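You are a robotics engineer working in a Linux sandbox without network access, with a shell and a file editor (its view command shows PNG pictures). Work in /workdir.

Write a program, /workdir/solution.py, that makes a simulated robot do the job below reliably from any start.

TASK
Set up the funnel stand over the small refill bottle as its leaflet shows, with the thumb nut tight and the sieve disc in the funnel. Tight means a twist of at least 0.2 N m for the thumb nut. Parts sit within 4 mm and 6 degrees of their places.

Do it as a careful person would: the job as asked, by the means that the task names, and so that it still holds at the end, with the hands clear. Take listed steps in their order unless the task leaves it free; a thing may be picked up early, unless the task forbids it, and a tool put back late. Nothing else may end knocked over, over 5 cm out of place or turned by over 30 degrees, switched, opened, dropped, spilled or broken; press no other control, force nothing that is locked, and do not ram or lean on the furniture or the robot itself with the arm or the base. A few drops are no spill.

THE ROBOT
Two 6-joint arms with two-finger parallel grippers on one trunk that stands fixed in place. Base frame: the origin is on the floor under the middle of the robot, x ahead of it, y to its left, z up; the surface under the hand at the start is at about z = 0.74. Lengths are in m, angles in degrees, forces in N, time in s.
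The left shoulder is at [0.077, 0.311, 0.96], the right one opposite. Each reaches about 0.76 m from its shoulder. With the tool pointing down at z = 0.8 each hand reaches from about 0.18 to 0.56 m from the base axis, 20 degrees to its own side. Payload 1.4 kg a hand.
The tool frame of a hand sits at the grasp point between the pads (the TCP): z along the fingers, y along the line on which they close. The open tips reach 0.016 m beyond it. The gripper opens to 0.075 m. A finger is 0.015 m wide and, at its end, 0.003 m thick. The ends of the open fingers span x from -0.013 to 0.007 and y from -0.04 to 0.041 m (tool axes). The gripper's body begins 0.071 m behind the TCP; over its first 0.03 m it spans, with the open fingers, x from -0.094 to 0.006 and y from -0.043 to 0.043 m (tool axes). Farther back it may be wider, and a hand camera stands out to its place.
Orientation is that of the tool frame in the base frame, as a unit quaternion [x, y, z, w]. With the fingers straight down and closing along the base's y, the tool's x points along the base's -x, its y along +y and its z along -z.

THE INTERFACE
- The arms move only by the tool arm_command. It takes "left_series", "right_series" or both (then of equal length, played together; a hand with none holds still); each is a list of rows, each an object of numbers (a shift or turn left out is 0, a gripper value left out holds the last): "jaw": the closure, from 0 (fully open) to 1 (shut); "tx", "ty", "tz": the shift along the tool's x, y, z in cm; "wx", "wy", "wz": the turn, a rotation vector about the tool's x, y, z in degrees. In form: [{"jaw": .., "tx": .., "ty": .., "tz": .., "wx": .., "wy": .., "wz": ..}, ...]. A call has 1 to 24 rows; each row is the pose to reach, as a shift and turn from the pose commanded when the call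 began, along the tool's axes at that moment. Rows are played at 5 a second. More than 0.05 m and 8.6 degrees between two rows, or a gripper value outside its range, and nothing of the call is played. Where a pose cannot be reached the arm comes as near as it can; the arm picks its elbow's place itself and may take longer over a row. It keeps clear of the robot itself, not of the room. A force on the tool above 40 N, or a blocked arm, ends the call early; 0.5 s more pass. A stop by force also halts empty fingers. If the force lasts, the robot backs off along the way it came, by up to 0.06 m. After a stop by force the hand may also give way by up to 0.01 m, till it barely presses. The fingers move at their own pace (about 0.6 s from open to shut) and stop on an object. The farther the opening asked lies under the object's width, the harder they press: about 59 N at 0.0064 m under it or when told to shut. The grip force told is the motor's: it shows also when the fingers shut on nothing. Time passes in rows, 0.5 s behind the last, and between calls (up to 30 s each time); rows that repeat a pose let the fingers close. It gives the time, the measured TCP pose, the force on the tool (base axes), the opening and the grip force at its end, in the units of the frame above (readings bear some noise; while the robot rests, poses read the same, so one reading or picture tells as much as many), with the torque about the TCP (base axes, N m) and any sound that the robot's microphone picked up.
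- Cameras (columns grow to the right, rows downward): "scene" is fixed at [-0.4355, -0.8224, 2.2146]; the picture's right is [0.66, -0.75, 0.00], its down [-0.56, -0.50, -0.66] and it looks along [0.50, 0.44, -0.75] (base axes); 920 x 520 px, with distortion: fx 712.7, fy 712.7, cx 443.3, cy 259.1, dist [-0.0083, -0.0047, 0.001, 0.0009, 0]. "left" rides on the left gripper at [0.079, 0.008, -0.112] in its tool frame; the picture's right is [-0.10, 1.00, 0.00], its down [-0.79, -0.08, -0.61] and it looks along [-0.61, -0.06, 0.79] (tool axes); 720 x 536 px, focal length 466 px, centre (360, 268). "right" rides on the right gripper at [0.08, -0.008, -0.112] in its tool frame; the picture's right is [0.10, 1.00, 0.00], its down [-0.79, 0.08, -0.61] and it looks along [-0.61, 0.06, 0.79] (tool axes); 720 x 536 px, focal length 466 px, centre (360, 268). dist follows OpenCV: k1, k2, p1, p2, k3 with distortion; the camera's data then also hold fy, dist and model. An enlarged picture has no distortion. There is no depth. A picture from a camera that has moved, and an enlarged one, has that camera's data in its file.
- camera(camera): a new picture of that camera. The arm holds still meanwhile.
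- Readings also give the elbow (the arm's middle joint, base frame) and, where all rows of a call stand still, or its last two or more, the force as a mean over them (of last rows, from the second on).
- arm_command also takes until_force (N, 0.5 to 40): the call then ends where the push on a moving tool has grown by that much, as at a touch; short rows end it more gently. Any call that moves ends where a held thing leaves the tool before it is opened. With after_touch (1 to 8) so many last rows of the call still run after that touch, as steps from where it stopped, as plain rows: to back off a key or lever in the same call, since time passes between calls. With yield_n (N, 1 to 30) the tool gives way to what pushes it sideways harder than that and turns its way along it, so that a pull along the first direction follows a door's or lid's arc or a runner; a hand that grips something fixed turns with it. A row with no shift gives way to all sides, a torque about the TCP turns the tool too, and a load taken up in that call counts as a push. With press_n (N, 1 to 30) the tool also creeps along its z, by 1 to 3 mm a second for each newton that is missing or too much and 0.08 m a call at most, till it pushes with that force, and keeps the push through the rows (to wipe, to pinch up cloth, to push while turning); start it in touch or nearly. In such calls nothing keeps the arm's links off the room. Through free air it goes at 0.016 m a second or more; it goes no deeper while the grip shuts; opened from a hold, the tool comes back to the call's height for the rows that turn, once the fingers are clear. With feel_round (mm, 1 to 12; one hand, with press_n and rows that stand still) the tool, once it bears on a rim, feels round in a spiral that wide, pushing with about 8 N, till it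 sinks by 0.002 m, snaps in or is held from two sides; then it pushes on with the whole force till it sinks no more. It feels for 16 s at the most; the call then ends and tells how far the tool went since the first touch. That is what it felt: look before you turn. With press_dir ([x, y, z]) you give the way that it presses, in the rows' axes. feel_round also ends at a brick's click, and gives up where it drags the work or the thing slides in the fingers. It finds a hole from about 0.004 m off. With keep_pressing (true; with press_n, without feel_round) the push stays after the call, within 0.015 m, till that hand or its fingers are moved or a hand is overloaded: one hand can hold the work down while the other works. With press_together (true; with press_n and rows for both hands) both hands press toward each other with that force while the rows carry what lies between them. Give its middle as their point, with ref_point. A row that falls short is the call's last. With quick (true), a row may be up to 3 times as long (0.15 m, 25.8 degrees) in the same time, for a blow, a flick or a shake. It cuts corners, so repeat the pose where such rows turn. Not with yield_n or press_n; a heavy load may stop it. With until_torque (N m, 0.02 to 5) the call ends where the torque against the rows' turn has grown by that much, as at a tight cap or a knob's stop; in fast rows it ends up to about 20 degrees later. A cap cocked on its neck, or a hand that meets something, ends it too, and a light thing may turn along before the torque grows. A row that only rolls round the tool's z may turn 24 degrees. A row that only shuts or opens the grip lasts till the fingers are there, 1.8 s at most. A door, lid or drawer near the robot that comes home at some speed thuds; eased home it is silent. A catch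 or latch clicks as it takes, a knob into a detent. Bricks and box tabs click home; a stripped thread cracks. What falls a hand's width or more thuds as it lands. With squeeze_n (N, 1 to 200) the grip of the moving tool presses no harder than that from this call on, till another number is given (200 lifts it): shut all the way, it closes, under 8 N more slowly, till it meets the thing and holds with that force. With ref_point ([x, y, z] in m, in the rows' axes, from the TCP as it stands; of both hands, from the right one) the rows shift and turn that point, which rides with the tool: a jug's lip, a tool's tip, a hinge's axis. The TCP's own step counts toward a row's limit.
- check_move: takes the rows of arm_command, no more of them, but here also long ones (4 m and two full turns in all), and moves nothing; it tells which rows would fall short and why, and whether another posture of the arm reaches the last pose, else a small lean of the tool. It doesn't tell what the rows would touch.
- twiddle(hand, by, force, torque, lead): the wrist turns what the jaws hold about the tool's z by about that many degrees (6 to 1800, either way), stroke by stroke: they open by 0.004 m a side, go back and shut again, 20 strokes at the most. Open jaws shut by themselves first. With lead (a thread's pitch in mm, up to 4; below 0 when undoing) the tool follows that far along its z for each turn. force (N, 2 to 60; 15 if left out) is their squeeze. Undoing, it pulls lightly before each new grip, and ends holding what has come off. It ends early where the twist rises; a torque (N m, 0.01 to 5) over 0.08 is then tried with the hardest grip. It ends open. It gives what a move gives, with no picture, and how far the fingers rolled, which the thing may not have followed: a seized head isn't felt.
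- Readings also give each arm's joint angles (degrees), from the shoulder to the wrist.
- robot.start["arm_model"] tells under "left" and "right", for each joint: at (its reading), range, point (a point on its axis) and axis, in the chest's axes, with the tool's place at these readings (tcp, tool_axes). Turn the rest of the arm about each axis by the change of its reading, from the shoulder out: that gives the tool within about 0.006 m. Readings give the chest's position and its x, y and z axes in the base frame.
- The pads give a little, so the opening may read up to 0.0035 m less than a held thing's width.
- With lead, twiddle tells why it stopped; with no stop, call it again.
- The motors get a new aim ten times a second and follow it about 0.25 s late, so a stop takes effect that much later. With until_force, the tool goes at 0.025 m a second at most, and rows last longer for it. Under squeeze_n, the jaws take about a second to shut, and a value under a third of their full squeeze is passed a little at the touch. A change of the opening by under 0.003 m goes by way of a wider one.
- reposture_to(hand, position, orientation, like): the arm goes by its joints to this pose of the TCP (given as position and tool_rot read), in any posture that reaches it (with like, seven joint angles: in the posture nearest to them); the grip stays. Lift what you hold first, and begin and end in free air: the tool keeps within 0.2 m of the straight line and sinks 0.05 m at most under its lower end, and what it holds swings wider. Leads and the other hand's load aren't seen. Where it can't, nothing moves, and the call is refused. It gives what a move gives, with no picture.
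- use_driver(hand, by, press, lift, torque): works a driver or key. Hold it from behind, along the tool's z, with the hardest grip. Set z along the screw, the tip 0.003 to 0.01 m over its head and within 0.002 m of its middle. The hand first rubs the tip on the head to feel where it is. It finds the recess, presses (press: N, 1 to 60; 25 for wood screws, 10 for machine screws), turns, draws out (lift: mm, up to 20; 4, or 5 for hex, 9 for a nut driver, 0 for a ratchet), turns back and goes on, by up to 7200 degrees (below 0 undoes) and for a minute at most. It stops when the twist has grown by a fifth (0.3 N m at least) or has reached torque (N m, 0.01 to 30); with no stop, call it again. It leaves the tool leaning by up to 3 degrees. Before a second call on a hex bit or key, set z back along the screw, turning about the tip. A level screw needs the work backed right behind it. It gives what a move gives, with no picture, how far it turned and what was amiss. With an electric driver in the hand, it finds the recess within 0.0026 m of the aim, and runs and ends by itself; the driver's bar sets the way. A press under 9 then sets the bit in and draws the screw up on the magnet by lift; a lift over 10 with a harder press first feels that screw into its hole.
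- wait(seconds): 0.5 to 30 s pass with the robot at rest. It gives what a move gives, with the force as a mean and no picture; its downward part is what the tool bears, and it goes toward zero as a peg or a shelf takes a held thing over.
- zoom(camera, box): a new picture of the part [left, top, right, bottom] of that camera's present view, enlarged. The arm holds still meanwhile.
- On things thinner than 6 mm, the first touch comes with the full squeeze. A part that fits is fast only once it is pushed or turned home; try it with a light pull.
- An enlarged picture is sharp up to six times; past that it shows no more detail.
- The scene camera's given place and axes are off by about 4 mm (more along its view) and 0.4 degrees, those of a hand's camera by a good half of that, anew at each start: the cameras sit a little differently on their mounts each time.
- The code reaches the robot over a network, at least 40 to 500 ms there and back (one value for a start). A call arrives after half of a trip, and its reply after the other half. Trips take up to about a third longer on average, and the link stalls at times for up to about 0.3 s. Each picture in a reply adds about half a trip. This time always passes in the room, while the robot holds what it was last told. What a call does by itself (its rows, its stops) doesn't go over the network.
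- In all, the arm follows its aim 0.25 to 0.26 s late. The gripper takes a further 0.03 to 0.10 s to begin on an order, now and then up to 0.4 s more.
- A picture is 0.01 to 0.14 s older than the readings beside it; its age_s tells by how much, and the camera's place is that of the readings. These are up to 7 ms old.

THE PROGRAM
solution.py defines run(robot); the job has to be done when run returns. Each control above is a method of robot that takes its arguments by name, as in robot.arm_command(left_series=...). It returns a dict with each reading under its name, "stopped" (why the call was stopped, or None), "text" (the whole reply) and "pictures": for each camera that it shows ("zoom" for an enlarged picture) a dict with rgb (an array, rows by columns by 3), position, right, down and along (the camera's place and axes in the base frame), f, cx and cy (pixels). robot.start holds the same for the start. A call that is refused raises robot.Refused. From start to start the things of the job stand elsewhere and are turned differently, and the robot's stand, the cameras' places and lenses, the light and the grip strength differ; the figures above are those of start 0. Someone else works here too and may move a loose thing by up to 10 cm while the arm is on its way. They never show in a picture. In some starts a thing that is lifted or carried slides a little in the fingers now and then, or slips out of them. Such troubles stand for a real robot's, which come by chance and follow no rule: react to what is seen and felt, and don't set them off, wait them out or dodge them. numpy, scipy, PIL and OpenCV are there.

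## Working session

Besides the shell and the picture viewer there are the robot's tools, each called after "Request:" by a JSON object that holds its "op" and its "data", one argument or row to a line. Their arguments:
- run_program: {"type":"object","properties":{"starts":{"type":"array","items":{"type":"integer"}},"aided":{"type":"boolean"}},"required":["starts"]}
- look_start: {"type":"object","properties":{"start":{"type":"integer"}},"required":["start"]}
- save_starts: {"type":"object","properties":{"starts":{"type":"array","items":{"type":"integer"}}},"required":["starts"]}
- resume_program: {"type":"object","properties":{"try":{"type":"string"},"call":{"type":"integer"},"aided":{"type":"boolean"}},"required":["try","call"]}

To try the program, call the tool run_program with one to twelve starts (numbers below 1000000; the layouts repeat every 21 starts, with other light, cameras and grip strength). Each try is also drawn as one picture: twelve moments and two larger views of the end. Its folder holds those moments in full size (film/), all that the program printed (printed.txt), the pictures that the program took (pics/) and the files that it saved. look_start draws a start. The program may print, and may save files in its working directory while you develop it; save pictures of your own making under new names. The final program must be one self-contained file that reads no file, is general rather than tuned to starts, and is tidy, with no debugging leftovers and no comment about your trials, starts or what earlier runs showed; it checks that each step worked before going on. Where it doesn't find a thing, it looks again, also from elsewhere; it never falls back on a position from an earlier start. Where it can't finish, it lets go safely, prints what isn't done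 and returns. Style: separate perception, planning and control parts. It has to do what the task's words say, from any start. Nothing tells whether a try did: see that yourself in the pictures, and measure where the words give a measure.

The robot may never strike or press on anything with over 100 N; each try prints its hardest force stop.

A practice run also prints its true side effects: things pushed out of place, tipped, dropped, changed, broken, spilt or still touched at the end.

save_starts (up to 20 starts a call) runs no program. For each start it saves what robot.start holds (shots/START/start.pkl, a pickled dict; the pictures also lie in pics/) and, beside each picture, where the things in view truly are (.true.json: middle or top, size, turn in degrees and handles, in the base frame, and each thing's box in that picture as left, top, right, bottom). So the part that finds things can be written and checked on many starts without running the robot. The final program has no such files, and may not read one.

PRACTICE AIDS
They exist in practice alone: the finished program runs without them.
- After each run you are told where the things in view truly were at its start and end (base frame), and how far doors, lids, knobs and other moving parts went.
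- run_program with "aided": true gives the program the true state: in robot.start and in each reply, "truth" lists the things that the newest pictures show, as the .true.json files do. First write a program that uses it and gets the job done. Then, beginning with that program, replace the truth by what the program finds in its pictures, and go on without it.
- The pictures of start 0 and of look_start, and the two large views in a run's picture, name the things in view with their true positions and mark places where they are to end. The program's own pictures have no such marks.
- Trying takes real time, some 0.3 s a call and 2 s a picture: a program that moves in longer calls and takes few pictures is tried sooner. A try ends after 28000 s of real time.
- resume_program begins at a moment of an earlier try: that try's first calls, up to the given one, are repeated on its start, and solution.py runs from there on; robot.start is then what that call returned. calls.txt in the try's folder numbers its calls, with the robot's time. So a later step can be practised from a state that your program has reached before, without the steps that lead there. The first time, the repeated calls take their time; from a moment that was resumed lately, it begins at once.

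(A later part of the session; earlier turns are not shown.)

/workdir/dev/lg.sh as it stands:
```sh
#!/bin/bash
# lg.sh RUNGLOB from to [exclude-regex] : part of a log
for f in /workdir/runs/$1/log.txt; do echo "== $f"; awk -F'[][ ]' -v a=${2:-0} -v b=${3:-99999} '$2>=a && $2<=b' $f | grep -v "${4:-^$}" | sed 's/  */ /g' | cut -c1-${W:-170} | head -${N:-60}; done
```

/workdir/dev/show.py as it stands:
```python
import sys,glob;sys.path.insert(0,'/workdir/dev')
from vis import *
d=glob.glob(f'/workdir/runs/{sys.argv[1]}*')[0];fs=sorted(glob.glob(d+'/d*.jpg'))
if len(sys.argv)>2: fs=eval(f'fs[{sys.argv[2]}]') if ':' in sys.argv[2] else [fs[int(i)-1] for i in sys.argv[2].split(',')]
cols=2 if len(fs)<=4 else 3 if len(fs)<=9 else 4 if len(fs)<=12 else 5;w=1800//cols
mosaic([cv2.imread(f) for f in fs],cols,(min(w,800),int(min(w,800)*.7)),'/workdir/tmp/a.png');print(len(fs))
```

Request:
{"op": "run_program", "data": {
  "starts": [221,223,224,225,226,227,228,230,232,241,236,250],
  "aided": true
}}

```text
start 221: the program ran to its end; ended at 913 s after 475 calls; force stops 0; side effects: none; picture: runs/046_start221/film.png
truly, at the start (base frame, m): drip cup middle [0.35, -0.09, 0.749], turned 167.0 degrees; small refill bottle middle [0.569, -0.264, 0.802], turned -44.0 degrees; square post middle [0.564, 0.1, 0.849], turned -99.0 degrees; ring arm middle [0.259, 0.145, 0.746], turned -141.0 degrees; small orange funnel middle [0.4, 0.241, 0.779], turned -72.0 degrees; sieve disc middle [0.397, -0.512, 0.755], turned 51.0 degrees; thumb nut middle [0.326, -0.26, 0.747], turned 41.0 degrees; funnel stand base middle [0.47, -0.1, 0.774], turned -90.0 degrees; funnel holder middle [0.572, 0.149, 0.78], turned -99.0 degrees
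truly, at the end (base frame, m): drip cup middle [0.471, -0.135, 0.767], turned 107.0 degrees; small refill bottle middle [0.471, -0.134, 0.823], turned 16.0 degrees; square post middle [0.47, -0.041, 0.853], turned -90.0 degrees; ring arm middle [0.469, -0.099, 0.926], turned -91.0 degrees; small orange funnel middle [0.469, -0.135, 0.909], turned -161.0 degrees; sieve disc middle [0.47, -0.136, 0.949], turned 170.0 degrees; thumb nut middle [0.47, -0.041, 0.94], turned 92.0 degrees
[475] The funnel stand is set up.
calls 475 time 912 cpu 67

start 223: the program ran to its end; ended at 1030 s after 483 calls; force stops 0; side effects: none; picture: runs/046_start223/film.png
truly, at the start (base frame, m): drip cup middle [0.397, -0.289, 0.749], turned -87.0 degrees; small refill bottle middle [0.312, -0.379, 0.802], turned 45.0 degrees; square post middle [0.697, 0.018, 0.849], turned -118.0 degrees; ring arm middle [0.515, 0.166, 0.746], turned 29.0 degrees; small orange funnel middle [0.479, 0.009, 0.779], turned -66.0 degrees; sieve disc middle [0.293, -0.17, 0.755], turned 111.0 degrees; thumb nut middle [0.393, -0.138, 0.747], turned -147.0 degrees; funnel stand base middle [0.509, -0.155, 0.774], turned -135.0 degrees; funnel stand leaflet middle [0.699, -0.345, 0.873], turned -135.0 degrees
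truly, at the end (base frame, m): drip cup middle [0.484, -0.18, 0.767], turned -27.0 degrees; small refill bottle middle [0.485, -0.18, 0.823], turned 147.0 degrees; square post middle [0.551, -0.113, 0.853], turned -135.0 degrees; ring arm middle [0.51, -0.154, 0.926], turned -135.0 degrees; small orange funnel middle [0.484, -0.179, 0.91], turned -96.0 degrees; sieve disc middle [0.483, -0.178, 0.949], turned 171.0 degrees; thumb nut middle [0.551, -0.114, 0.94], turned -121.0 degrees
[483] The funnel stand is set up.
calls 483 time 1030 cpu 80

start 224: the program ran to its end; ended at 804 s after 259 calls; force stops 0; side effects: fs post is still touched; picture: runs/046_start224/film.png
truly, at the start (base frame, m): drip cup middle [0.317, 0.003, 0.749], turned -133.0 degrees; small refill bottle middle [0.39, -0.248, 0.802], turned 32.0 degrees; square post middle [0.528, 0.247, 0.849], turned -85.0 degrees; ring arm middle [0.26, 0.222, 0.746], turned 165.0 degrees; small orange funnel middle [0.39, 0.222, 0.779], turned 116.0 degrees; sieve disc middle [0.545, -0.298, 0.755], turned 150.0 degrees; thumb nut middle [0.633, 0.169, 0.747], turned -139.0 degrees; funnel holder middle [0.524, 0.297, 0.78], turned -85.0 degrees; funnel stand base middle [0.47, 0.0, 0.774], turned -90.0 degrees
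truly, at the end (base frame, m): drip cup middle [0.47, -0.034, 0.767], turned -60.0 degrees; small refill bottle middle [0.47, -0.034, 0.823], turned 121.0 degrees; square post middle [0.284, 0.41, 0.955], turned -84.0 degrees; ring arm middle [0.26, 0.222, 0.746], turned 165.0 degrees; small orange funnel middle [0.39, 0.222, 0.779], turned 116.0 degrees; sieve disc middle [0.545, -0.298, 0.755], turned 150.0 degrees; thumb nut middle [0.633, 0.169, 0.747], turned -139.0 degrees; funnel holder middle [0.458, 0.364, 0.78], turned -87.0 degrees
[122] Setback: the post is no longer in the fingers.
[129] Setback: there is no way to take the post.
[140] Setback: there is no way to take the post.
[161] Setback: there is no way to take the post.
[187] Setback: there is no way to take the post.
[193] Setback: there is no way to take the post.
[200] Setback: there is no way to take the post.
[206] Setback: there is no way to take the post.
[215] Setback: there is no way to take the post.
[224] Setback: there is no way to take the post.
[233] Setback: there is no way to take the post.
[240] Setback: there is no way to take the post.
[249] Setback: there is no way to take the post.
[258] Setback: there is no way to take the post.
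[259] Not in place: post, ring arm, thumb nut, funnel, sieve disc.
calls 259 time 804 cpu 170

start 225: the program ran to its end; ended at 1225 s after 621 calls; force stops 0; side effects: none; picture: runs/046_start225/film.png
truly, at the start (base frame, m): drip cup middle [0.374, 0.019, 0.749], turned -87.0 degrees; small refill bottle middle [0.49, -0.277, 0.802], turned 39.0 degrees; square post middle [0.56, 0.16, 0.849], turned -90.0 degrees; ring arm middle [0.421, 0.236, 0.746], turned 87.0 degrees; small orange funnel middle [0.484, 0.263, 0.779], turned 8.0 degrees; sieve disc middle [0.39, -0.199, 0.755], turned -17.0 degrees; thumb nut middle [0.506, 0.088, 0.747], turned 147.0 degrees; funnel stand base middle [0.52, -0.05, 0.774], turned -90.0 degrees; funnel holder middle [0.56, 0.21, 0.78], turned -90.0 degrees
truly, at the end (base frame, m): drip cup middle [0.52, -0.085, 0.767], turned -116.0 degrees; small refill bottle middle [0.519, -0.086, 0.823], turned 99.0 degrees; square post middle [0.52, 0.009, 0.853], turned -90.0 degrees; ring arm middle [0.519, -0.049, 0.926], turned -91.0 degrees; small orange funnel middle [0.518, -0.085, 0.909], turned -16.0 degrees; sieve disc middle [0.517, -0.085, 0.949], turned -78.0 degrees; thumb nut middle [0.52, 0.009, 0.94], turned 113.0 degrees
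[55] Setback: the drip cup is not where it was.
[59] Setback: the drip cup is not where it was.
[61] Setback: there is no room to grip the drip cup.
[67] Setback: the drip cup is not where it was.
[69] Setback: the drip cup is not where it was.
[71] Setback: the drip cup is not where it was.
[73] Setback: the drip cup is not where it was.
[621] The funnel stand is set up.
calls 621 time 1225 cpu 167

start 226: the program ran to its end; ended at 1339 s after 628 calls; force stops 0; side effects: none; picture: runs/046_start226/film.png
truly, at the start (base frame, m): drip cup middle [0.517, -0.199, 0.749], turned 113.0 degrees; small refill bottle middle [0.526, -0.052, 0.802], turned 111.0 degrees; square post middle [0.49, 0.365, 0.849], turned -119.0 degrees; ring arm middle [0.364, 0.289, 0.746], turned 110.0 degrees; small orange funnel middle [0.368, 0.218, 0.779], turned -51.0 degrees; sieve disc middle [0.393, -0.116, 0.755], turned 172.0 degrees; thumb nut middle [0.364, 0.127, 0.747], turned -66.0 degrees; funnel stand base middle [0.52, 0.1, 0.774], turned -90.0 degrees; funnel holder middle [0.514, 0.409, 0.78], turned -119.0 degrees
truly, at the end (base frame, m): drip cup middle [0.521, 0.065, 0.767], turned -157.0 degrees; small refill bottle middle [0.522, 0.064, 0.823], turned 156.0 degrees; square post middle [0.52, 0.159, 0.853], turned 180.0 degrees; ring arm middle [0.52, 0.101, 0.926], turned -90.0 degrees; small orange funnel middle [0.519, 0.065, 0.909], turned -51.0 degrees; sieve disc middle [0.52, 0.064, 0.949], turned -143.0 degrees; thumb nut middle [0.52, 0.159, 0.94], turned -15.0 degrees; funnel holder middle [0.514, 0.409, 0.78], turned -119.0 degrees
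[272] Setback: the thumb nut is no longer in the fingers.
[628] The funnel stand is set up.
calls 628 time 1338 cpu 83

start 227: the program ran to its end; ended at 1048 s after 532 calls; force stops 0; side effects: none; picture: runs/046_start227/film.png
truly, at the start (base frame, m): drip cup middle [0.568, -0.39, 0.749], turned 96.0 degrees; small refill bottle middle [0.48, -0.235, 0.802], turned -115.0 degrees; square post middle [0.536, 0.114, 0.849], turned -114.0 degrees; ring arm middle [0.393, 0.234, 0.746], turned -111.0 degrees; small orange funnel middle [0.39, 0.265, 0.779], turned 145.0 degrees; sieve disc middle [0.297, -0.334, 0.755], turned 57.0 degrees; thumb nut middle [0.374, -0.054, 0.747], turned -124.0 degrees; funnel stand base middle [0.47, -0.05, 0.774], turned -90.0 degrees; funnel holder middle [0.556, 0.16, 0.78], turned -114.0 degrees
truly, at the end (base frame, m): drip cup middle [0.47, -0.085, 0.767], turned 172.0 degrees; small refill bottle middle [0.47, -0.084, 0.823], turned -69.0 degrees; square post middle [0.47, 0.009, 0.853], turned -90.0 degrees; ring arm middle [0.47, -0.049, 0.926], turned -90.0 degrees; small orange funnel middle [0.469, -0.085, 0.909], turned -6.0 degrees; sieve disc middle [0.47, -0.086, 0.949], turned 162.0 degrees; thumb nut middle [0.47, 0.009, 0.94], turned -92.0 degrees
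[532] The funnel stand is set up.
calls 532 time 1047 cpu 75

start 228: the program ran to its end; ended at 1133 s after 537 calls; force stops 0; side effects: none; picture: runs/046_start228/film.png
truly, at the start (base frame, m): drip cup middle [0.306, -0.076, 0.749], turned -132.0 degrees; small refill bottle middle [0.269, -0.25, 0.802], turned -116.0 degrees; square post middle [0.532, 0.162, 0.849], turned -81.0 degrees; ring arm middle [0.287, 0.068, 0.746], turned 132.0 degrees; small orange funnel middle [0.309, 0.204, 0.779], turned 0.0 degrees; sieve disc middle [0.455, -0.369, 0.755], turned 41.0 degrees; thumb nut middle [0.584, 0.087, 0.747], turned -103.0 degrees; funnel stand base middle [0.47, -0.05, 0.774], turned -90.0 degrees; funnel holder middle [0.524, 0.211, 0.78], turned -81.0 degrees
truly, at the end (base frame, m): drip cup middle [0.471, -0.085, 0.767], turned -41.0 degrees; small refill bottle middle [0.47, -0.085, 0.823], turned -41.0 degrees; square post middle [0.47, 0.009, 0.853], turned -90.0 degrees; ring arm middle [0.471, -0.049, 0.926], turned -89.0 degrees; small orange funnel middle [0.472, -0.085, 0.909], turned -61.0 degrees; sieve disc middle [0.471, -0.085, 0.949], turned 160.0 degrees; thumb nut middle [0.47, 0.009, 0.94], turned -175.0 degrees; funnel holder middle [0.524, 0.211, 0.78], turned -81.0 degrees
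[537] The funnel stand is set up.
calls 537 time 1132 cpu 77

start 230: the program ran to its end; ended at 1064 s after 511 calls; force stops 0; side effects: none; picture: runs/046_start230/film.png
truly, at the start (base frame, m): drip cup middle [0.414, -0.21, 0.749], turned -23.0 degrees; small refill bottle middle [0.547, -0.246, 0.802], turned 73.0 degrees; square post middle [0.564, 0.147, 0.849], turned -82.0 degrees; ring arm middle [0.387, 0.224, 0.746], turned 54.0 degrees; small orange funnel middle [0.571, 0.326, 0.779], turned -146.0 degrees; sieve disc middle [0.236, -0.217, 0.755], turned -174.0 degrees; thumb nut middle [0.363, 0.017, 0.747], turned 9.0 degrees; funnel holder middle [0.556, 0.197, 0.78], turned -82.0 degrees; funnel stand base middle [0.47, -0.05, 0.774], turned -90.0 degrees
truly, at the end (base frame, m): drip cup middle [0.47, -0.084, 0.767], turned 38.0 degrees; small refill bottle middle [0.471, -0.084, 0.823], turned 118.0 degrees; square post middle [0.47, 0.009, 0.853], turned -90.0 degrees; ring arm middle [0.471, -0.049, 0.926], turned -89.0 degrees; small orange funnel middle [0.471, -0.086, 0.909], turned 124.0 degrees; sieve disc middle [0.47, -0.085, 0.949], turned 110.0 degrees; thumb nut middle [0.47, 0.009, 0.94], turned 39.0 degrees
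[511] The funnel stand is set up.
calls 511 time 1063 cpu 73

start 232: the program ran to its end; ended at 1155 s after 528 calls; force stops 0; side effects: none; picture: runs/046_start232/film.png
truly, at the start (base frame, m): drip cup middle [0.292, 0.0, 0.749], turned 112.0 degrees; small refill bottle middle [0.27, -0.125, 0.802], turned 117.0 degrees; square post middle [0.512, 0.251, 0.849], turned -83.0 degrees; ring arm middle [0.294, 0.173, 0.746], turned -111.0 degrees; small orange funnel middle [0.364, 0.249, 0.779], turned 73.0 degrees; sieve disc middle [0.406, -0.206, 0.755], turned -53.0 degrees; thumb nut middle [0.597, 0.166, 0.747], turned -99.0 degrees; funnel stand base middle [0.47, 0.0, 0.774], turned -90.0 degrees; funnel holder middle [0.506, 0.3, 0.78], turned -83.0 degrees
truly, at the end (base frame, m): drip cup middle [0.47, -0.035, 0.767], turned -173.0 degrees; small refill bottle middle [0.471, -0.034, 0.823], turned 42.0 degrees; square post middle [0.47, 0.059, 0.853], turned -90.0 degrees; ring arm middle [0.471, 0.001, 0.926], turned -90.0 degrees; small orange funnel middle [0.471, -0.036, 0.909], turned 45.0 degrees; sieve disc middle [0.472, -0.036, 0.949], turned 22.0 degrees; thumb nut middle [0.47, 0.059, 0.94], turned -154.0 degrees; funnel holder middle [0.506, 0.3, 0.78], turned -83.0 degrees
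[528] The funnel stand is set up.
calls 528 time 1154 cpu 72

start 241: the program ran to its end; ended at 1065 s after 513 calls; force stops 0; side effects: none; picture: runs/046_start241/film.png
truly, at the start (base frame, m): drip cup middle [0.562, -0.18, 0.749], turned 90.0 degrees; small refill bottle middle [0.291, -0.162, 0.802], turned -168.0 degrees; square post middle [0.516, 0.271, 0.849], turned -93.0 degrees; ring arm middle [0.302, 0.23, 0.746], turned 163.0 degrees; small orange funnel middle [0.339, 0.28, 0.779], turned -110.0 degrees; sieve disc middle [0.378, -0.143, 0.755], turned -79.0 degrees; thumb nut middle [0.336, 0.107, 0.747], turned 6.0 degrees; funnel holder middle [0.519, 0.321, 0.78], turned -93.0 degrees; funnel stand base middle [0.47, 0.05, 0.774], turned -90.0 degrees; funnel stand leaflet middle [0.712, 0.021, 0.873], turned -91.0 degrees
truly, at the end (base frame, m): drip cup middle [0.471, 0.015, 0.767], turned 118.0 degrees; small refill bottle middle [0.471, 0.014, 0.823], turned -122.0 degrees; square post middle [0.47, 0.109, 0.853], turned -90.0 degrees; ring arm middle [0.471, 0.051, 0.926], turned -89.0 degrees; small orange funnel middle [0.471, 0.015, 0.909], turned 100.0 degrees; sieve disc middle [0.471, 0.013, 0.949], turned -49.0 degrees; thumb nut middle [0.47, 0.109, 0.94], turned -95.0 degrees; funnel holder middle [0.519, 0.321, 0.78], turned -94.0 degrees
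[513] The funnel stand is set up.
calls 513 time 1064 cpu 83

start 236: the program ran to its end; ended at 923 s after 490 calls; force stops 0; side effects: none; picture: runs/046_start236/film.png
truly, at the start (base frame, m): drip cup middle [0.413, -0.241, 0.749], turned -73.0 degrees; small refill bottle middle [0.327, -0.138, 0.802], turned -178.0 degrees; square post middle [0.593, 0.15, 0.849], turned -71.0 degrees; ring arm middle [0.35, 0.149, 0.746], turned -104.0 degrees; small orange funnel middle [0.637, -0.127, 0.779], turned 148.0 degrees; sieve disc middle [0.523, -0.405, 0.755], turned 180.0 degrees; thumb nut middle [0.379, -0.008, 0.747], turned 145.0 degrees; funnel stand base middle [0.52, -0.1, 0.774], turned -90.0 degrees; funnel holder middle [0.576, 0.197, 0.78], turned -71.0 degrees
truly, at the end (base frame, m): drip cup middle [0.519, -0.135, 0.767], turned -14.0 degrees; small refill bottle middle [0.519, -0.134, 0.823], turned 107.0 degrees; square post middle [0.52, -0.04, 0.853], turned -90.0 degrees; ring arm middle [0.52, -0.099, 0.926], turned -90.0 degrees; small orange funnel middle [0.52, -0.134, 0.91], turned 148.0 degrees; sieve disc middle [0.52, -0.133, 0.949], turned -91.0 degrees; thumb nut middle [0.52, -0.041, 0.94], turned -176.0 degrees
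[159] Setback: the ring arm is not where it was.
[490] The funnel stand is set up.
calls 490 time 923 cpu 70

start 250: the program ran to its end; ended at 1173 s after 566 calls; force stops 0; side effects: none; picture: runs/046_start250/film.png
truly, at the start (base frame, m): drip cup middle [0.406, 0.113, 0.749], turned -76.0 degrees; small refill bottle middle [0.364, -0.181, 0.802], turned -175.0 degrees; square post middle [0.539, 0.119, 0.849], turned -107.0 degrees; ring arm middle [0.285, 0.169, 0.746], turned 127.0 degrees; small orange funnel middle [0.391, 0.249, 0.779], turned -50.0 degrees; sieve disc middle [0.527, -0.363, 0.755], turned 111.0 degrees; thumb nut middle [0.234, -0.074, 0.747], turned -88.0 degrees; funnel stand base middle [0.47, -0.05, 0.774], turned -90.0 degrees; funnel holder middle [0.553, 0.167, 0.78], turned -107.0 degrees
truly, at the end (base frame, m): drip cup middle [0.47, -0.084, 0.767], turned -152.0 degrees; small refill bottle middle [0.47, -0.083, 0.823], turned -114.0 degrees; square post middle [0.47, 0.009, 0.853], turned -90.0 degrees; ring arm middle [0.471, -0.049, 0.926], turned -89.0 degrees; small orange funnel middle [0.472, -0.085, 0.909], turned -141.0 degrees; sieve disc middle [0.472, -0.084, 0.949], turned -160.0 degrees; thumb nut middle [0.47, 0.009, 0.94], turned -55.0 degrees
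[566] The funnel stand is set up.
calls 566 time 1173 cpu 80
```

```bash
cd /workdir; W=260 N=50 dev/lg.sh '046_start224' 110 142 'carry|descended|left 0|right 0|scene 0'; awk '$1>=116 && $1<=126' runs/046_start224/raw.txt | cut -c1-520; W=220 N=50 dev/lg.sh '046_start225' 50 85 'carry|descended|left 0|right 0|scene 0'
```

```text
== /workdir/runs/046_start224/log.txt
[111 286s] right 0.80/0.43 0.77/0.96 [ 1.9 0.8 1.2 0. -1.8 0. ] d18
[111 286s] left 0.72/0.46 0.66/0.71 [ 0. -1. 1.7 -2.4 0.2 0. ] d19
[111 286s] scene 0.00/0.00 0.00/0.00 [0. 0. 0. 0. 0. 0.] d20
[111 286s] gauge bottle [ 0.6 0.5 1.9 -1. -0.6 -0. ] sd 0.5 T:[0.47, -0.034, 0.823] y121.0 t0
[111 286s] MOVE cpu 52
[111 286s] TAKE post left 1 lean 30 cost 0.4 -> base
[116 303s] examine post 0.88/0.71 0.88/0.70 0.70/0.66 ('at', [531.0, 245.0, 755.0], 'tilt', 0, 'd', [-1.5, 1.7, 0.6, 0.1, 0.2, -0.4]) T:[0.528, 0.247, 0.849] y-85.0 t0 d21
[118 305s] examine post 0.87/0.73 0.88/0.73 0.68/0.72 ('at', [531.0, 247.0, 755.0], 'tilt', 0, 'd', [-0.1, 2.0, 0.1, -0.0, 0.0, 0.1]) T:[0.528, 0.247, 0.849] y-85.0 t0 d22
[121 309s] grip w 15.5 miss [ 0.2 -0.3 0.4] shift [ 0.5 0.1 -0.8 -0. 0.1 -0. ]
[122 310s] PRINT Setback: the post is no longer in the fingers.
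[122 310s] MOVE cpu 53
[123 316s] MOVED post [0.529, 0.246, 0.849] -> [0.278, 0.409, 0.961] tilt 7 yaw -86.0 -70.0
[123 316s] MOVED holder [0.524, 0.297, 0.78] -> [0.458, 0.364, 0.78] tilt 0 yaw -85.0 -87.0
[125 321s] MOVED post [0.278, 0.408, 0.96] -> [0.294, 0.213, 0.908] tilt 10 yaw -70.0 -90.0
[126 321s] find post 2 [628. 20. 749.] 90 T:[0.294, 0.213, 0.908] y-90.0 t10
[127 329s] MOVED post [0.294, 0.213, 0.908] -> [0.277, 0.408, 0.963] tilt 6 yaw -90.0 -70.0
[129 334s] examine post 0.61/0.54 0.76/0.44 0.70/0.52 ('at', [630.0, 15.0, 748.0], 'tilt', 90, 'd', [1.7, -4.8, -1.4, 1.1, -20.5, 0.6]) T:[0.277, 0.408, 0.964] y-70.0 t6 d23
[129 334s] audit 3 [] [] ['0.74/0.43', '0.94/0.54', '0.91/0.47', '0.69/0.97', '0.88/0.93', '0.84/0.94']
[129 334s] MOVE cpu 58
[129 334s] PRINT Setback: there is no way to take the post.
[129 334s] MOVE cpu 62
[132 350s] MOVED post [0.277, 0.409, 0.964] -> [0.346, 0.143, 0.933] tilt 10 yaw -70.0 -84.0
[133 353s] MOVED post [0.346, 0.143, 0.933] -> [0.298, 0.014, 0.908] tilt 9 yaw -84.0 -90.0
[134 353s] find post 2 False False T:[0.298, 0.014, 0.908] y-90.0 t9
[135 360s] MOVED post [0.298, 0.014, 0.908] -> [0.335, 0.314, 0.956] tilt 8 yaw -90.0 -76.0
[136 363s] MOVED post [0.335, 0.314, 0.956] -> [0.279, 0.411, 0.965] tilt 6 yaw -76.0 -70.0
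[138 369s] find post 3 [599. 64. 782.] 102 T:[0.279, 0.411, 0.965] y-70.0 t6
[140 375s] examine post 0.59/0.66 0.63/0.74 0.54/0.75 ('at', [633.0, 99.0, 749.0], 'tilt', 90, 'd', [34.2, 34.3, -33.0, -11.6, -1.5, -8.0]) T:[0.279, 0.411, 0.965] y-70.0 t6 d24
[140 375s] audit 4 [] [] ['0.76/0.43', '0.69/0.54', '0.85/0.54', '0.89/0.11', '0.69/0.97', '0.73/0.94', '0.86/0.78', '0.76/0.56']
[140 375s] MOVE cpu 69
[140 375s] PRINT Setback: there is no way to take the post.
[140 375s] MOVE cpu 73
117 left 3 {'tx': 0.11, 'ty': 0.21, 'tz': 2.22, 'wx': 0.29, 'wy': 0.42, 'wz': 0.55} {} [0.5079, 0.2444, 0.9317] [7.8, 24.3, 0.0, 87.5, 40.7, 96.0, 15.5] [-2.9, -0.8, -0.4] [0.04, 0.04, 0.09] ["left joints allow a turn about the tool's z of: [140.0, -100.0]"]
119 left 2 {'tx': -0.61, 'ty': 0.1, 'tz': 1.77, 'wx': 0.13, 'wy': -0.59, 'wz': -0.18} {} [0.5205, 0.2481, 0.9174] [7.0, 27.4, 0.0, 86.5, 38.6, 95.6, 15.1] [-2.4, -0.1, 0.5] [0.05, 0.06, 0.05] ["left joints allow a turn about the tool's z of: [130.0, -100.0]"]
120 left 3 {'tx': 0.23, 'ty': 0.04, 'tz': 2.09, 'wx': -0.28, 'wy': 0.22, 'wz': 0.04} {} [0.5293, 0.2478, 0.8988] [7.0, 30.2, 0.0, 86.5, 35.8, 95.7, 15.0] [-2.0, 0.2, -0.1] [-0.01, 0.04, 0.02] ["left joints allow a turn about the tool's z of: [130.0, -100.0]"]
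121 left 3 {'tx': 0.0, 'ty': 0.0, 'tz': 0.0, 'wx': -0.0, 'wy': 0.0, 'wz': -0.0} {'squeeze_n': 200} [0.5298, 0.2479, 0.898] [7.0, 30.4, 0.0, 86.3, 35.8, 95.7, 14.9] [-2.4, 0.0, 0.9] [-0.04, -0.02, 0.02] ["left joints allow a turn about the tool's z of: [130.0, -100.0]"]
122 left 4 {'tx': -2.39, 'ty': -0.23, 'tz': -4.55, 'wx': 0.17, 'wy': -0.35, 'wz': -0.09} {} [0.53, 0.2478, 0.9431] [6.9, 28.9, 0.0, 78.3, 45.3, 95.6, 14.9] [-0.1, -0.5, -2.4] [-0.02, -0.06, -0.01] ["left joints allow a turn about the tool's z of: [130.0, -100.0]"]
123 left 23 {'tx': 13.39, 'ty': 18.92, 'tz': -20.32, 'wx': -8.6, 'wy': 6.15, 'wz': -13.74} {} [0.291, 0.4065, 1.054] [-24.8, -11.5, 0.0, 97.9, 72.3, 89.9, 0.2] [1.8, 0.2, -0.4] [0.02, -0.05, -0.01] ["left joints allow a turn about the tool's z of: [120.0, -120.0]"]
125 left 19 {'tx': 7.74, 'ty': -18.61, 'tz': 2.83, 'wx': 7.42, 'wy': 3.99, 'wz': 18.27} {} [0.311, 0.213, 1.0012] [19.3, -7.6, 0.0, 106.3, 64.9, 96.2, 23.3] [0.5, 0.3, -0.7] [0.0, 0.04, -0.06] ["left joints allow a turn about the tool's z of: [150.0, -90.0]"]
== /workdir/runs/046_start225/log.txt
[50 144s] base ['left'] 1 0.75/0.84 [519. -52. 740.]
[50 144s] find leaflet 17 [683. -17. 742.] 61 T:[0.78, -0.016, 0.873] y-91.0 t0
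[50 144s] find holder 17 [560. 208. 742.] 1 T:[0.56, 0.21, 0.78] y-90.0 t0
[50 144s] find post 17 [560. 158. 756.] 0 T:[0.56, 0.16, 0.849] y-90.0 t0
[50 144s] find bottle 17 [ 488. -281. 739.] 1 T:[0.49, -0.277, 0.802] y39.0 t0
[50 144s] find funnel 17 [485. 263. 740.] 0 T:[0.484, 0.263, 0.779] y8.0 t0
[50 144s] find ring arm 17 [418. 179. 740.] 1 T:[0.421, 0.236, 0.746] y87.0 t0
[50 144s] find thumb nut 17 [506. 86. 740.] 0 T:[0.506, 0.088, 0.747] y147.0 t0
[50 144s] find drip cup 17 [373. 18. 740.] 0 T:[0.374, 0.019, 0.749] y-87.0 t0
[50 144s] find sieve disc 17 [ 388. -202. 738.] 0 T:[0.39, -0.199, 0.755] y-17.0 t0
[52 184s] MOVE cpu 44
[52 184s] TAKE drip cup right 0 lean 22 cost 0.0 -> base
[54 193s] MOVED cup [0.374, 0.019, 0.749] -> [0.413, -0.025, 0.749] tilt 0 yaw -87.0 -72.0
[55 193s] examine drip cup 0.89/0.67 0.89/0.62 0.35/0.67 ('at', [194.0, 330.0, 769.0], 'tilt', 90, 'd', [-178.8, 312.7, 28.8, 54.6, -71.1, -0.0]) T:[0.415, -0.027, 0.749] y-71.0 t0 d1
[55 193s] PRINT Setback: the drip cup is not where it was.
[55 193s] MOVE cpu 46
[55 193s] TAKE drip cup left 1 lean -6 cost 6.4 -> (array([0.4, 0. , 0.8]), 90)
[59 222s] examine drip cup 0.70/1.00 0.54/0.93 0.30/1.00 ('at', [178.0, 356.0, 769.0], 'tilt', 92, 'd', [-16.5, 25.1, -0.1, 4.1, -5.3, 141.0]) T:[0.415, -0.027, 0.749] y-71.0 t0 d2
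[59 222s] PRINT Setback: the drip cup is not where it was.
[59 222s] MOVE cpu 60
[59 222s] TAKE drip cup left 0 lean -39 cost 2.0 -> base
[61 226s] examine drip cup 0.24/1.00 0.65/1.00 0.40/1.00 ('at', [184.0, 363.0, 779.0], 'tilt', 104, 'd', [6.7, 7.5, 10.4, 0.3, 11.9, 0.8]) T:[0.415, -0.027, 0.749] y-71.0 t0 d3
[61 226s] PRINT Setback: there is no room to grip the drip cup.
[61 226s] MOVE cpu 61
[61 226s] TAKE drip cup left 0 lean -44 cost 4.1 -> base
[63 240s] examine drip cup 0.79/1.00 0.66/1.00 0.38/1.00 ('at', [187.0, 352.0, 779.0], 'tilt', 108, 'd', [3.1, -11.0, 0.1, 0.0, 4.2, -0.1]) T:[0.415, -0.027, 0.749] y-71.0 t0 d4
[65 242s] examine drip cup 0.84/1.00 0.66/1.00 0.45/1.00 ('at', [189.0, 344.0, 779.0], 'tilt', 110, 'd', [1.9, -7.7, -0.2, -0.0, 1.7, -0.2]) T:[0.415, -0.027, 0.749] y-71.0 t0 d5
[67 243s] examine drip cup 0.83/1.00 0.67/1.00 0.42/1.00 ('at', [190.0, 338.0, 779.0], 'tilt', 112, 'd', [1.0, -6.0, 0.3, 0.1, 2.3, 0.3]) T:[0.415, -0.027, 0.749] y-71.0 t0 d6
[67 243s] PRINT Setback: the drip cup is not where it was.
[67 243s] MOVE cpu 73
[67 243s] TAKE drip cup left 0 lean -15 cost 5.0 -> (array([0.3, 0.1, 0.8]), 90)
[69 260s] examine drip cup 0.70/0.45 0.70/0.45 0.44/0.35 ('at', [283.0, 474.0, 769.0], 'tilt', 90, 'd', [93.0, 135.4, -10.3, 45.7, 41.4, 113.3]) T:[0.415, -0.027, 0.749] y-71.0 t0 d7
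[69 260s] PRINT Setback: the drip cup is not where it was.
[69 260s] MOVE cpu 86
[69 260s] TAKE drip cup left 0 lean 0 cost 4.0 -> (array([0.3, 0. , 0.8]), 90)
[71 276s] examine drip cup 0.71/0.81 0.75/0.78 0.47/0.57 ('at', [387.0, 493.0, 769.0], 'tilt', 90, 'd', [103.6, 19.1, -0.0, -0.1, -0.0, -56.7]) T:[0.415, -0.027, 0.749] y-71.0 t0 d8
[71 276s] PRINT Setback: the drip cup is not where it was.
[71 276s] MOVE cpu 98
[71 276s] TAKE drip cup left 0 lean 37 cost 4.9 -> (array([ 0.3, -0.2, 0.8]), 90)
[73 294s] examine drip cup 0.06/1.00 0.15/1.00 0.13/1.00 NONE T:[0.415, -0.027, 0.749] y-71.0 t0 d9
[73 294s] PRINT Setback: the drip cup is not where it was.
[73 294s] MOVE cpu 112
[77 304s] find drip cup 2 [351. 487. 768.] 98 T:[0.415, -0.027, 0.749] y-71.0 t0
[79 312s] examine drip cup 0.33/0.48 0.28/0.70 0.39/1.00 NONE T:[0.415, -0.027, 0.749] y-71.0 t0 d10
[82 321s] find drip cup 4 [351. 487. 768.] 98 T:[0.415, -0.027, 0.749] y-71.0 t0
[85 334s] examine drip cup 0.35/0.62 0.37/0.64 0.35/1.00 NONE T:[0.415, -0.027, 0.749] y-71.0 t0 d11
```

```bash
cd /workdir; cat tmp/s1.py; python3 tmp/s1.py 046_start224 116 130
```

```text
import sys;sys.path.insert(0,'/workdir/dev')
from off import *
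run=sys.argv[1];m=pics_by_call(run);ims=[]
for c in [c for c in m if int(sys.argv[2])<=c<=int(sys.argv[3])][:20]:
    im=np.ascontiguousarray(pic(run,m[c])['rgb'][:,:,::-1]);cv2.putText(im,f'{c} {m[c]}',(5,40),0,1.2,(0,0,255),3);ims.append(im)
mosaic(ims,5,(380,280),'/workdir/tmp/a.png')
```

View /workdir/tmp/a.png

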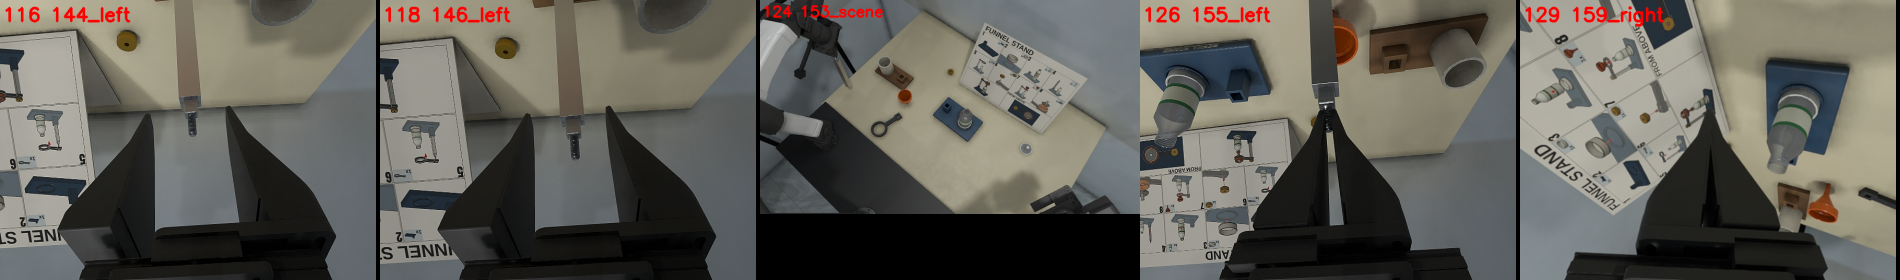

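```bash
cd /workdir; python3 dev/show.py 046_start225 1,2,4,7,8,9; grep -h "no longer" -B2 runs/0[34]*/log.txt | grep -c "left the tool"; grep -h "no longer" runs/0[34]*/log.txt | wc -l; grep -h " grip w " runs/0[2-4]*/log.txt | awk '{for(i=1;i<=NF;i++) if($i=="w") print $(i+1)}' | sort -n | head -12 | tr '\n' ' '; echo; grep -h "TAKE post" runs/03[6-9]*/log.txt runs/04[56]*/log.txt | awk '{print $5,$6}' | sort | uniq -c; W=200 N=30 dev/lg.sh '046_start225' 86 110 'carry|descended|left 0|right 0|scene 0'; cat dev/src/32_*
```

```text
6
11
69
0.1 10.3 10.3 10.3 10.3 10.3 10.4 10.4 10.4 10.4 10.4 10.5 
     33 left 0
     35 left 1
      7 right 0
== /workdir/runs/046_start225/log.txt
[88 341s] find drip cup 6 [412. -29. 739.] 0 T:[0.415, -0.027, 0.749] y-71.0 t0
[90 350s] examine drip cup 0.84/1.00 0.83/1.00 0.83/1.00 ('at', [413.0, -29.0, 740.0], 'tilt', 0, 'd', [0.9, -0.0, 1.2, -0.1, 0.1, -0.0]) T:[0.415, -0.027, 0.749] y-71.0 t0 d12
[90 350s] audit 7 [] [] []
[90 350s] MOVE cpu 132
[90 350s] TAKE drip cup right 0 lean 30 cost 0.3 -> base
[92 356s] examine drip cup 0.69/1.00 0.71/1.00 0.80/1.00 ('at', [411.0, -28.0, 739.0], 'tilt', 1, 'd', [-1.8, 1.7, -0.5, 0.4, -0.0, 0.0]) T:[0.415, -0.027, 0.749] y-71.0 t0 d13
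[94 358s] examine drip cup 0.60/1.00 0.62/1.00 0.76/1.00 ('at', [411.0, -28.0, 739.0], 'tilt', 1, 'd', [-0.0, -0.3, -0.3, 0.0, 0.2, 0.0]) T:[0.415, -0.027, 0.749] y-71.0 t0 d14
[102 366s] grip w 56.9 miss [0.7 0.3 1. ] shift [ 0.5 0.3 -0.3 0.1 -0.1 0.1]
[104 368s] load |64 [ 0.5 -0.4 0.6 -0. -0.7 0. ] w 56.9 d15
[110 378s] load |60 60 55 |60 60 55 |48 39 39 |45 44 37 |39 35 33 |36 30 33 |50 29 27 |34 30 30 [-0.1 0.2 -0.8 -0.1 0.2 0.1] w 56.9 d16
[110 378s] right 0.76/0.52 0.60/0.89 [ 0.8 0.9 1.4 -0.1 0.6 -0. ] d17
[110 378s] left 0.67/0.65 0.61/0.56 [-0.4 -0.5 1. -0.6 1.5 0. ] d18
[110 378s] scene 0.53/0.49 0.54/0.52 [3.6 0.3 0.2 0.2 0.3 0. ] d19
[110 378s] gauge drip cup [ 0.8 0.6 1.7 -0.2 0.8 -0. ] sd 0.4 T:[0.52, -0.084, 0.799] y-116.0 t1


# ======================================================================================
# Perception: finding things on the table by colour and form
# ======================================================================================

def table_grid(step, far=0.74):
    x, y = np.meshgrid(np.arange(0.17, far, step), np.arange(-0.68, 0.5, step))
    return np.dstack([x, y, np.full(x.shape, TABLE)])


WORK_AREA = table_grid(0.04).reshape(-1, 3)
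ON_TABLE = belief([10, 10, 3], [1, 1, 8])
ANYHOW = belief(12, 10)
# How much higher a part may lie that has fallen on or against another thing, and how it may be tipped.
PERCHES = (0, 0.02)
TIPPINGS = np.vstack([0 * X, turn(np.outer(np.arange(6) * 60 * DEG, Z)) @ X * 22 * DEG])


def table_colour(view, screens):
    """The logarithm of the table's colour; None if the view shows too little of it."""
    points = table_grid(0.012, 0.64).reshape(-1, 3)
    points = points[view.shows(points, screens)]
    if len(points) < 60:
        return None
    colours = np.log(sample(view.soft, view.pixels(points)[None])[0])
    return np.median(colours[colours.sum(1) >= np.median(colours.sum(1))], 0)


def colour_map(view, colour, points, screens):
    """Which points of a grid show a colour. The table is the reference, so the light does not matter."""
    if view.table_colour is None:
        return np.zeros(points.shape[:2], np.float32)
    red, green, blue = np.moveaxis(np.log(sample(view.soft, view.pixels(points))) - view.table_colour, -1, 0)
    mask = cv2.inRange(np.dstack([red - green, blue - green, (red + green + blue) / 3]), *zip(*colour)) > 0
    mask[mask] = view.shows(points[mask], screens)
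    return mask.astype(np.float32)


def shadow(shape, frame, eye, centre, step, half):
    """The part of a level grid around centre that a shape covers, as seen from eye."""
    rays = shape.facing(carry(inv(frame), eye))[0] @ frame[:3, :3].T
    corners = (eye - centre + rays * (centre[2] - eye[2]) / rays[..., 2:])[..., :2] / step + half
    image = np.zeros((2 * half + 1, 2 * half + 1), np.uint8)
    for quad in (corners * 16).astype(np.int32):
        cv2.fillConvexPoly(image, quad, 1, shift=4)
    return image.astype(np.float32)


def suspects(part, view, screens, level):
    """Resting poses at a level over the table where a view has the part's colour in its form, with their likeness."""
    patch = part.patch or part.shape
    step = patch.radius / 16
    rise = carry(part.lying(part.rests[0], np.pi)[0], patch.middle)[2] - TABLE
    grid = table_grid(step, 0.9 if part is LEAFLET else 0.76) + (rise + level) * Z
    mask = colour_map(view, part.colour, grid, screens)
    blobs = cv2.GaussianBlur(mask, (0, 0), 7) - cv2.GaussianBlur(mask, (0, 0), 14)
    peaks = np.argwhere((blobs == cv2.dilate(blobs, np.ones((21, 21)))) & (blobs > 0.04))
    mask, found = np.pad(mask, 38), []
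    for row, column in sorted(peaks, key=lambda peak: -blobs[tuple(peak)])[:5]:
        window, centre = mask[row:row + 77, column:column + 77], grid[row, column]
        for rest in part.rests:
            frames = shifted(part.lying(rest, 10 * DEG), centre - (TABLE + rise) * Z)
            matches = np.array([cv2.matchTemplate(window, shadow(patch, frame, view.eye, centre, step, 24),
                                                  cv2.TM_CCOEFF_NORMED) for frame in frames])
            for _ in range(min(2, len(frames))):
                i, y, x = np.unravel_index(matches.argmax(), matches.shape)
                found.append((matches[i, y, x], shifted(frames[i], np.array([x - 14, y - 14, 0]) * step)))
                matches[np.arange(i - 6, i + 7) % len(frames)] = -1
    return [(likeness, frame) for likeness, frame in found if likeness > 0.4]


def has_colour(part, frame, view, screens):
    """Whether a view shows the part's colour where the part would be."""
    patch, eye = part.patch or part.shape, carry(inv(frame), view.eye)
    faces, normals = patch.facing(eye)
    if not len(faces):
        return True
    points, areas = carry(frame, eye + faces.mean(1)), -dot(normals, unit(faces.mean(1)))
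    areas = areas * view.shows(points, screens)
    maps = [colour_map(view, colour, points[None], screens)[0] for colour in (part.colour, part.shade) if colour]
    return np.max(maps, 0) @ areas >= 0.25 * areas.sum()


def rim_contrast(frame, view):
    """How much the rim stands out from what lies within it, at the end of the cup that faces a camera."""
    height = 18 if carry(inv(frame), view.eye)[2] > CUP.shape.middle[2] else 0
    circles = turned([(27, height, 0, 0), (23, height, 0, 0)])[0]
    rim, within = np.log(sample(view.soft, view.pixels(carry(frame, circles))))
    return np.percentile(contrast(rim - within), 75)


def rightly_ended(part, found, view, screens):
    """A fit, or the one with the part end for end if the view speaks for that."""
    middle = carry(found.frame, part.shape.middle)
    ended = fit(part.shape, pivoted(found.frame, middle, np.pi * found.frame[:3, 0]), view, ON_TABLE, screens, 0.005)
    if part is CUP:
        rise = unit(view.eye - middle) @ found.frame[:3, 2]
        rim = rim_contrast(max(found, ended, key=lambda either: either.score).frame, view)
        wrong = (rise > 0.1 and rim < 0.11) or (rise < -0.1 and rim > 0.16)
    else:
        wrong = ended.evidence > 1.1 * abs(found.evidence) and ended.score > found.score - 0.03
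    return ended if wrong else found


def usualness(part, frame):
    """1 for a pose that is tilted as the part's first way of resting is, and less for others."""
    return 1 if abs(angle_between(frame[:3, 2], Z) - abs(part.rests[0][0]) * DEG) < 20 * DEG else 0.85


def nearest_rest(part, frame):
    """The pose on the table that is most like this one."""
    tilt = angle_between(frame[:3, 2], Z)
    rest, height = min(part.rests, key=lambda rest: abs(abs(rest[0]) * DEG - tilt))
    righting = turn(unit(np.cross(Z, frame[:3, 2])) * (abs(rest) * DEG - tilt))
    return pose([*frame[:2, 3], TABLE + height * MM], righting @ frame[:3, :3])


def is_free(part, frame, others):
    """Whether none of the other things is there."""
    middle = carry(frame, part.shape.middle)
    return all(Obstacle(thing.bulk, place).distance(middle) > 0 for thing, place in others.items())


def likely_poses(part, views, others, prior, levels=(0,), tippings=TIPPINGS[:1]):
    """The few distinct poses, starting from suspects at these levels, at which the part fits one of the views best."""
    screens = [(thing.shape, frame) for thing, frame in others.items()]
    ranked = [(likeness * usualness(part, frame), frame, view) for view in views for level in levels
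              for likeness, frame in suspects(part, view, screens, level) if is_free(part, frame, others)]
    fits, frames = [], []
    for _, frame, view in sorted(ranked, key=lambda suspect: -suspect[0])[:24 // len(levels)]:
        middle = carry(frame, part.shape.middle)
        for tipping in tippings @ along(view.eye, middle)[:3, :3].T:
            fits.append(fit(part.shape, pivoted(frame, middle, tipping), view, prior, screens, 0.008))
    for found in sorted(fits, key=lambda found: -found.evidence):
        if found.score > 0.5 and not any(part.near(found.frame, frame, 12, 10) for frame in frames):
            frames.append(found.frame)
    return frames[:3]


def weigh(part, frame, views, screens, prior):
    """How much the views speak for a part being about at a pose, and the pose that they then agree on."""
    fits = {view: fit(part.shape, frame, view, prior, screens, 0.015, (0.005,)) for view in views
            if Outline(part.shape, frame, view, screens, 20).share > 0.25}
    for view, found in fits.items():
        found.score *= 1 if has_colour(part, found.frame, view, screens) else 0.5
    evidence, length, share = np.reshape([(f.evidence, f.length, f.share) for f in fits.values()], (-1, 3)).sum(0)
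    if evidence <= 0.11 * length or share <= 0.4:
        return 0, None
    sightings = [(found.frame, loosened(trust(part, view, found), astray(view, frame)))
                 for view, found in fits.items() if found.score > 0.55]
    return evidence * usualness(part, frame), fused(part, frame, prior / 4, sightings)[0]


def locate(part, views, others, guesses=(), prior=ON_TABLE, fallen=False):
    """Where a part is, going by all these views; None if they do not show it.

    It may be on the table or at one of the guesses, and if it has fallen, also on or against other things.
    """
    screens = [(thing.shape, frame) for thing, frame in others.items()]
    frames = [*likely_poses(part, views, others, prior), *guesses]
    verdicts = [weigh(part, frame, views, screens, prior) for frame in frames]
    if fallen:
        for frame in likely_poses(part, views, others, ANYHOW, PERCHES, TIPPINGS):
            evidence, frame = weigh(part, frame, views, screens, 4 * ANYHOW)
            verdicts.append((0.9 * evidence, frame))
    return max(verdicts, key=lambda verdict: verdict[0], default=(0, None))[1]
```

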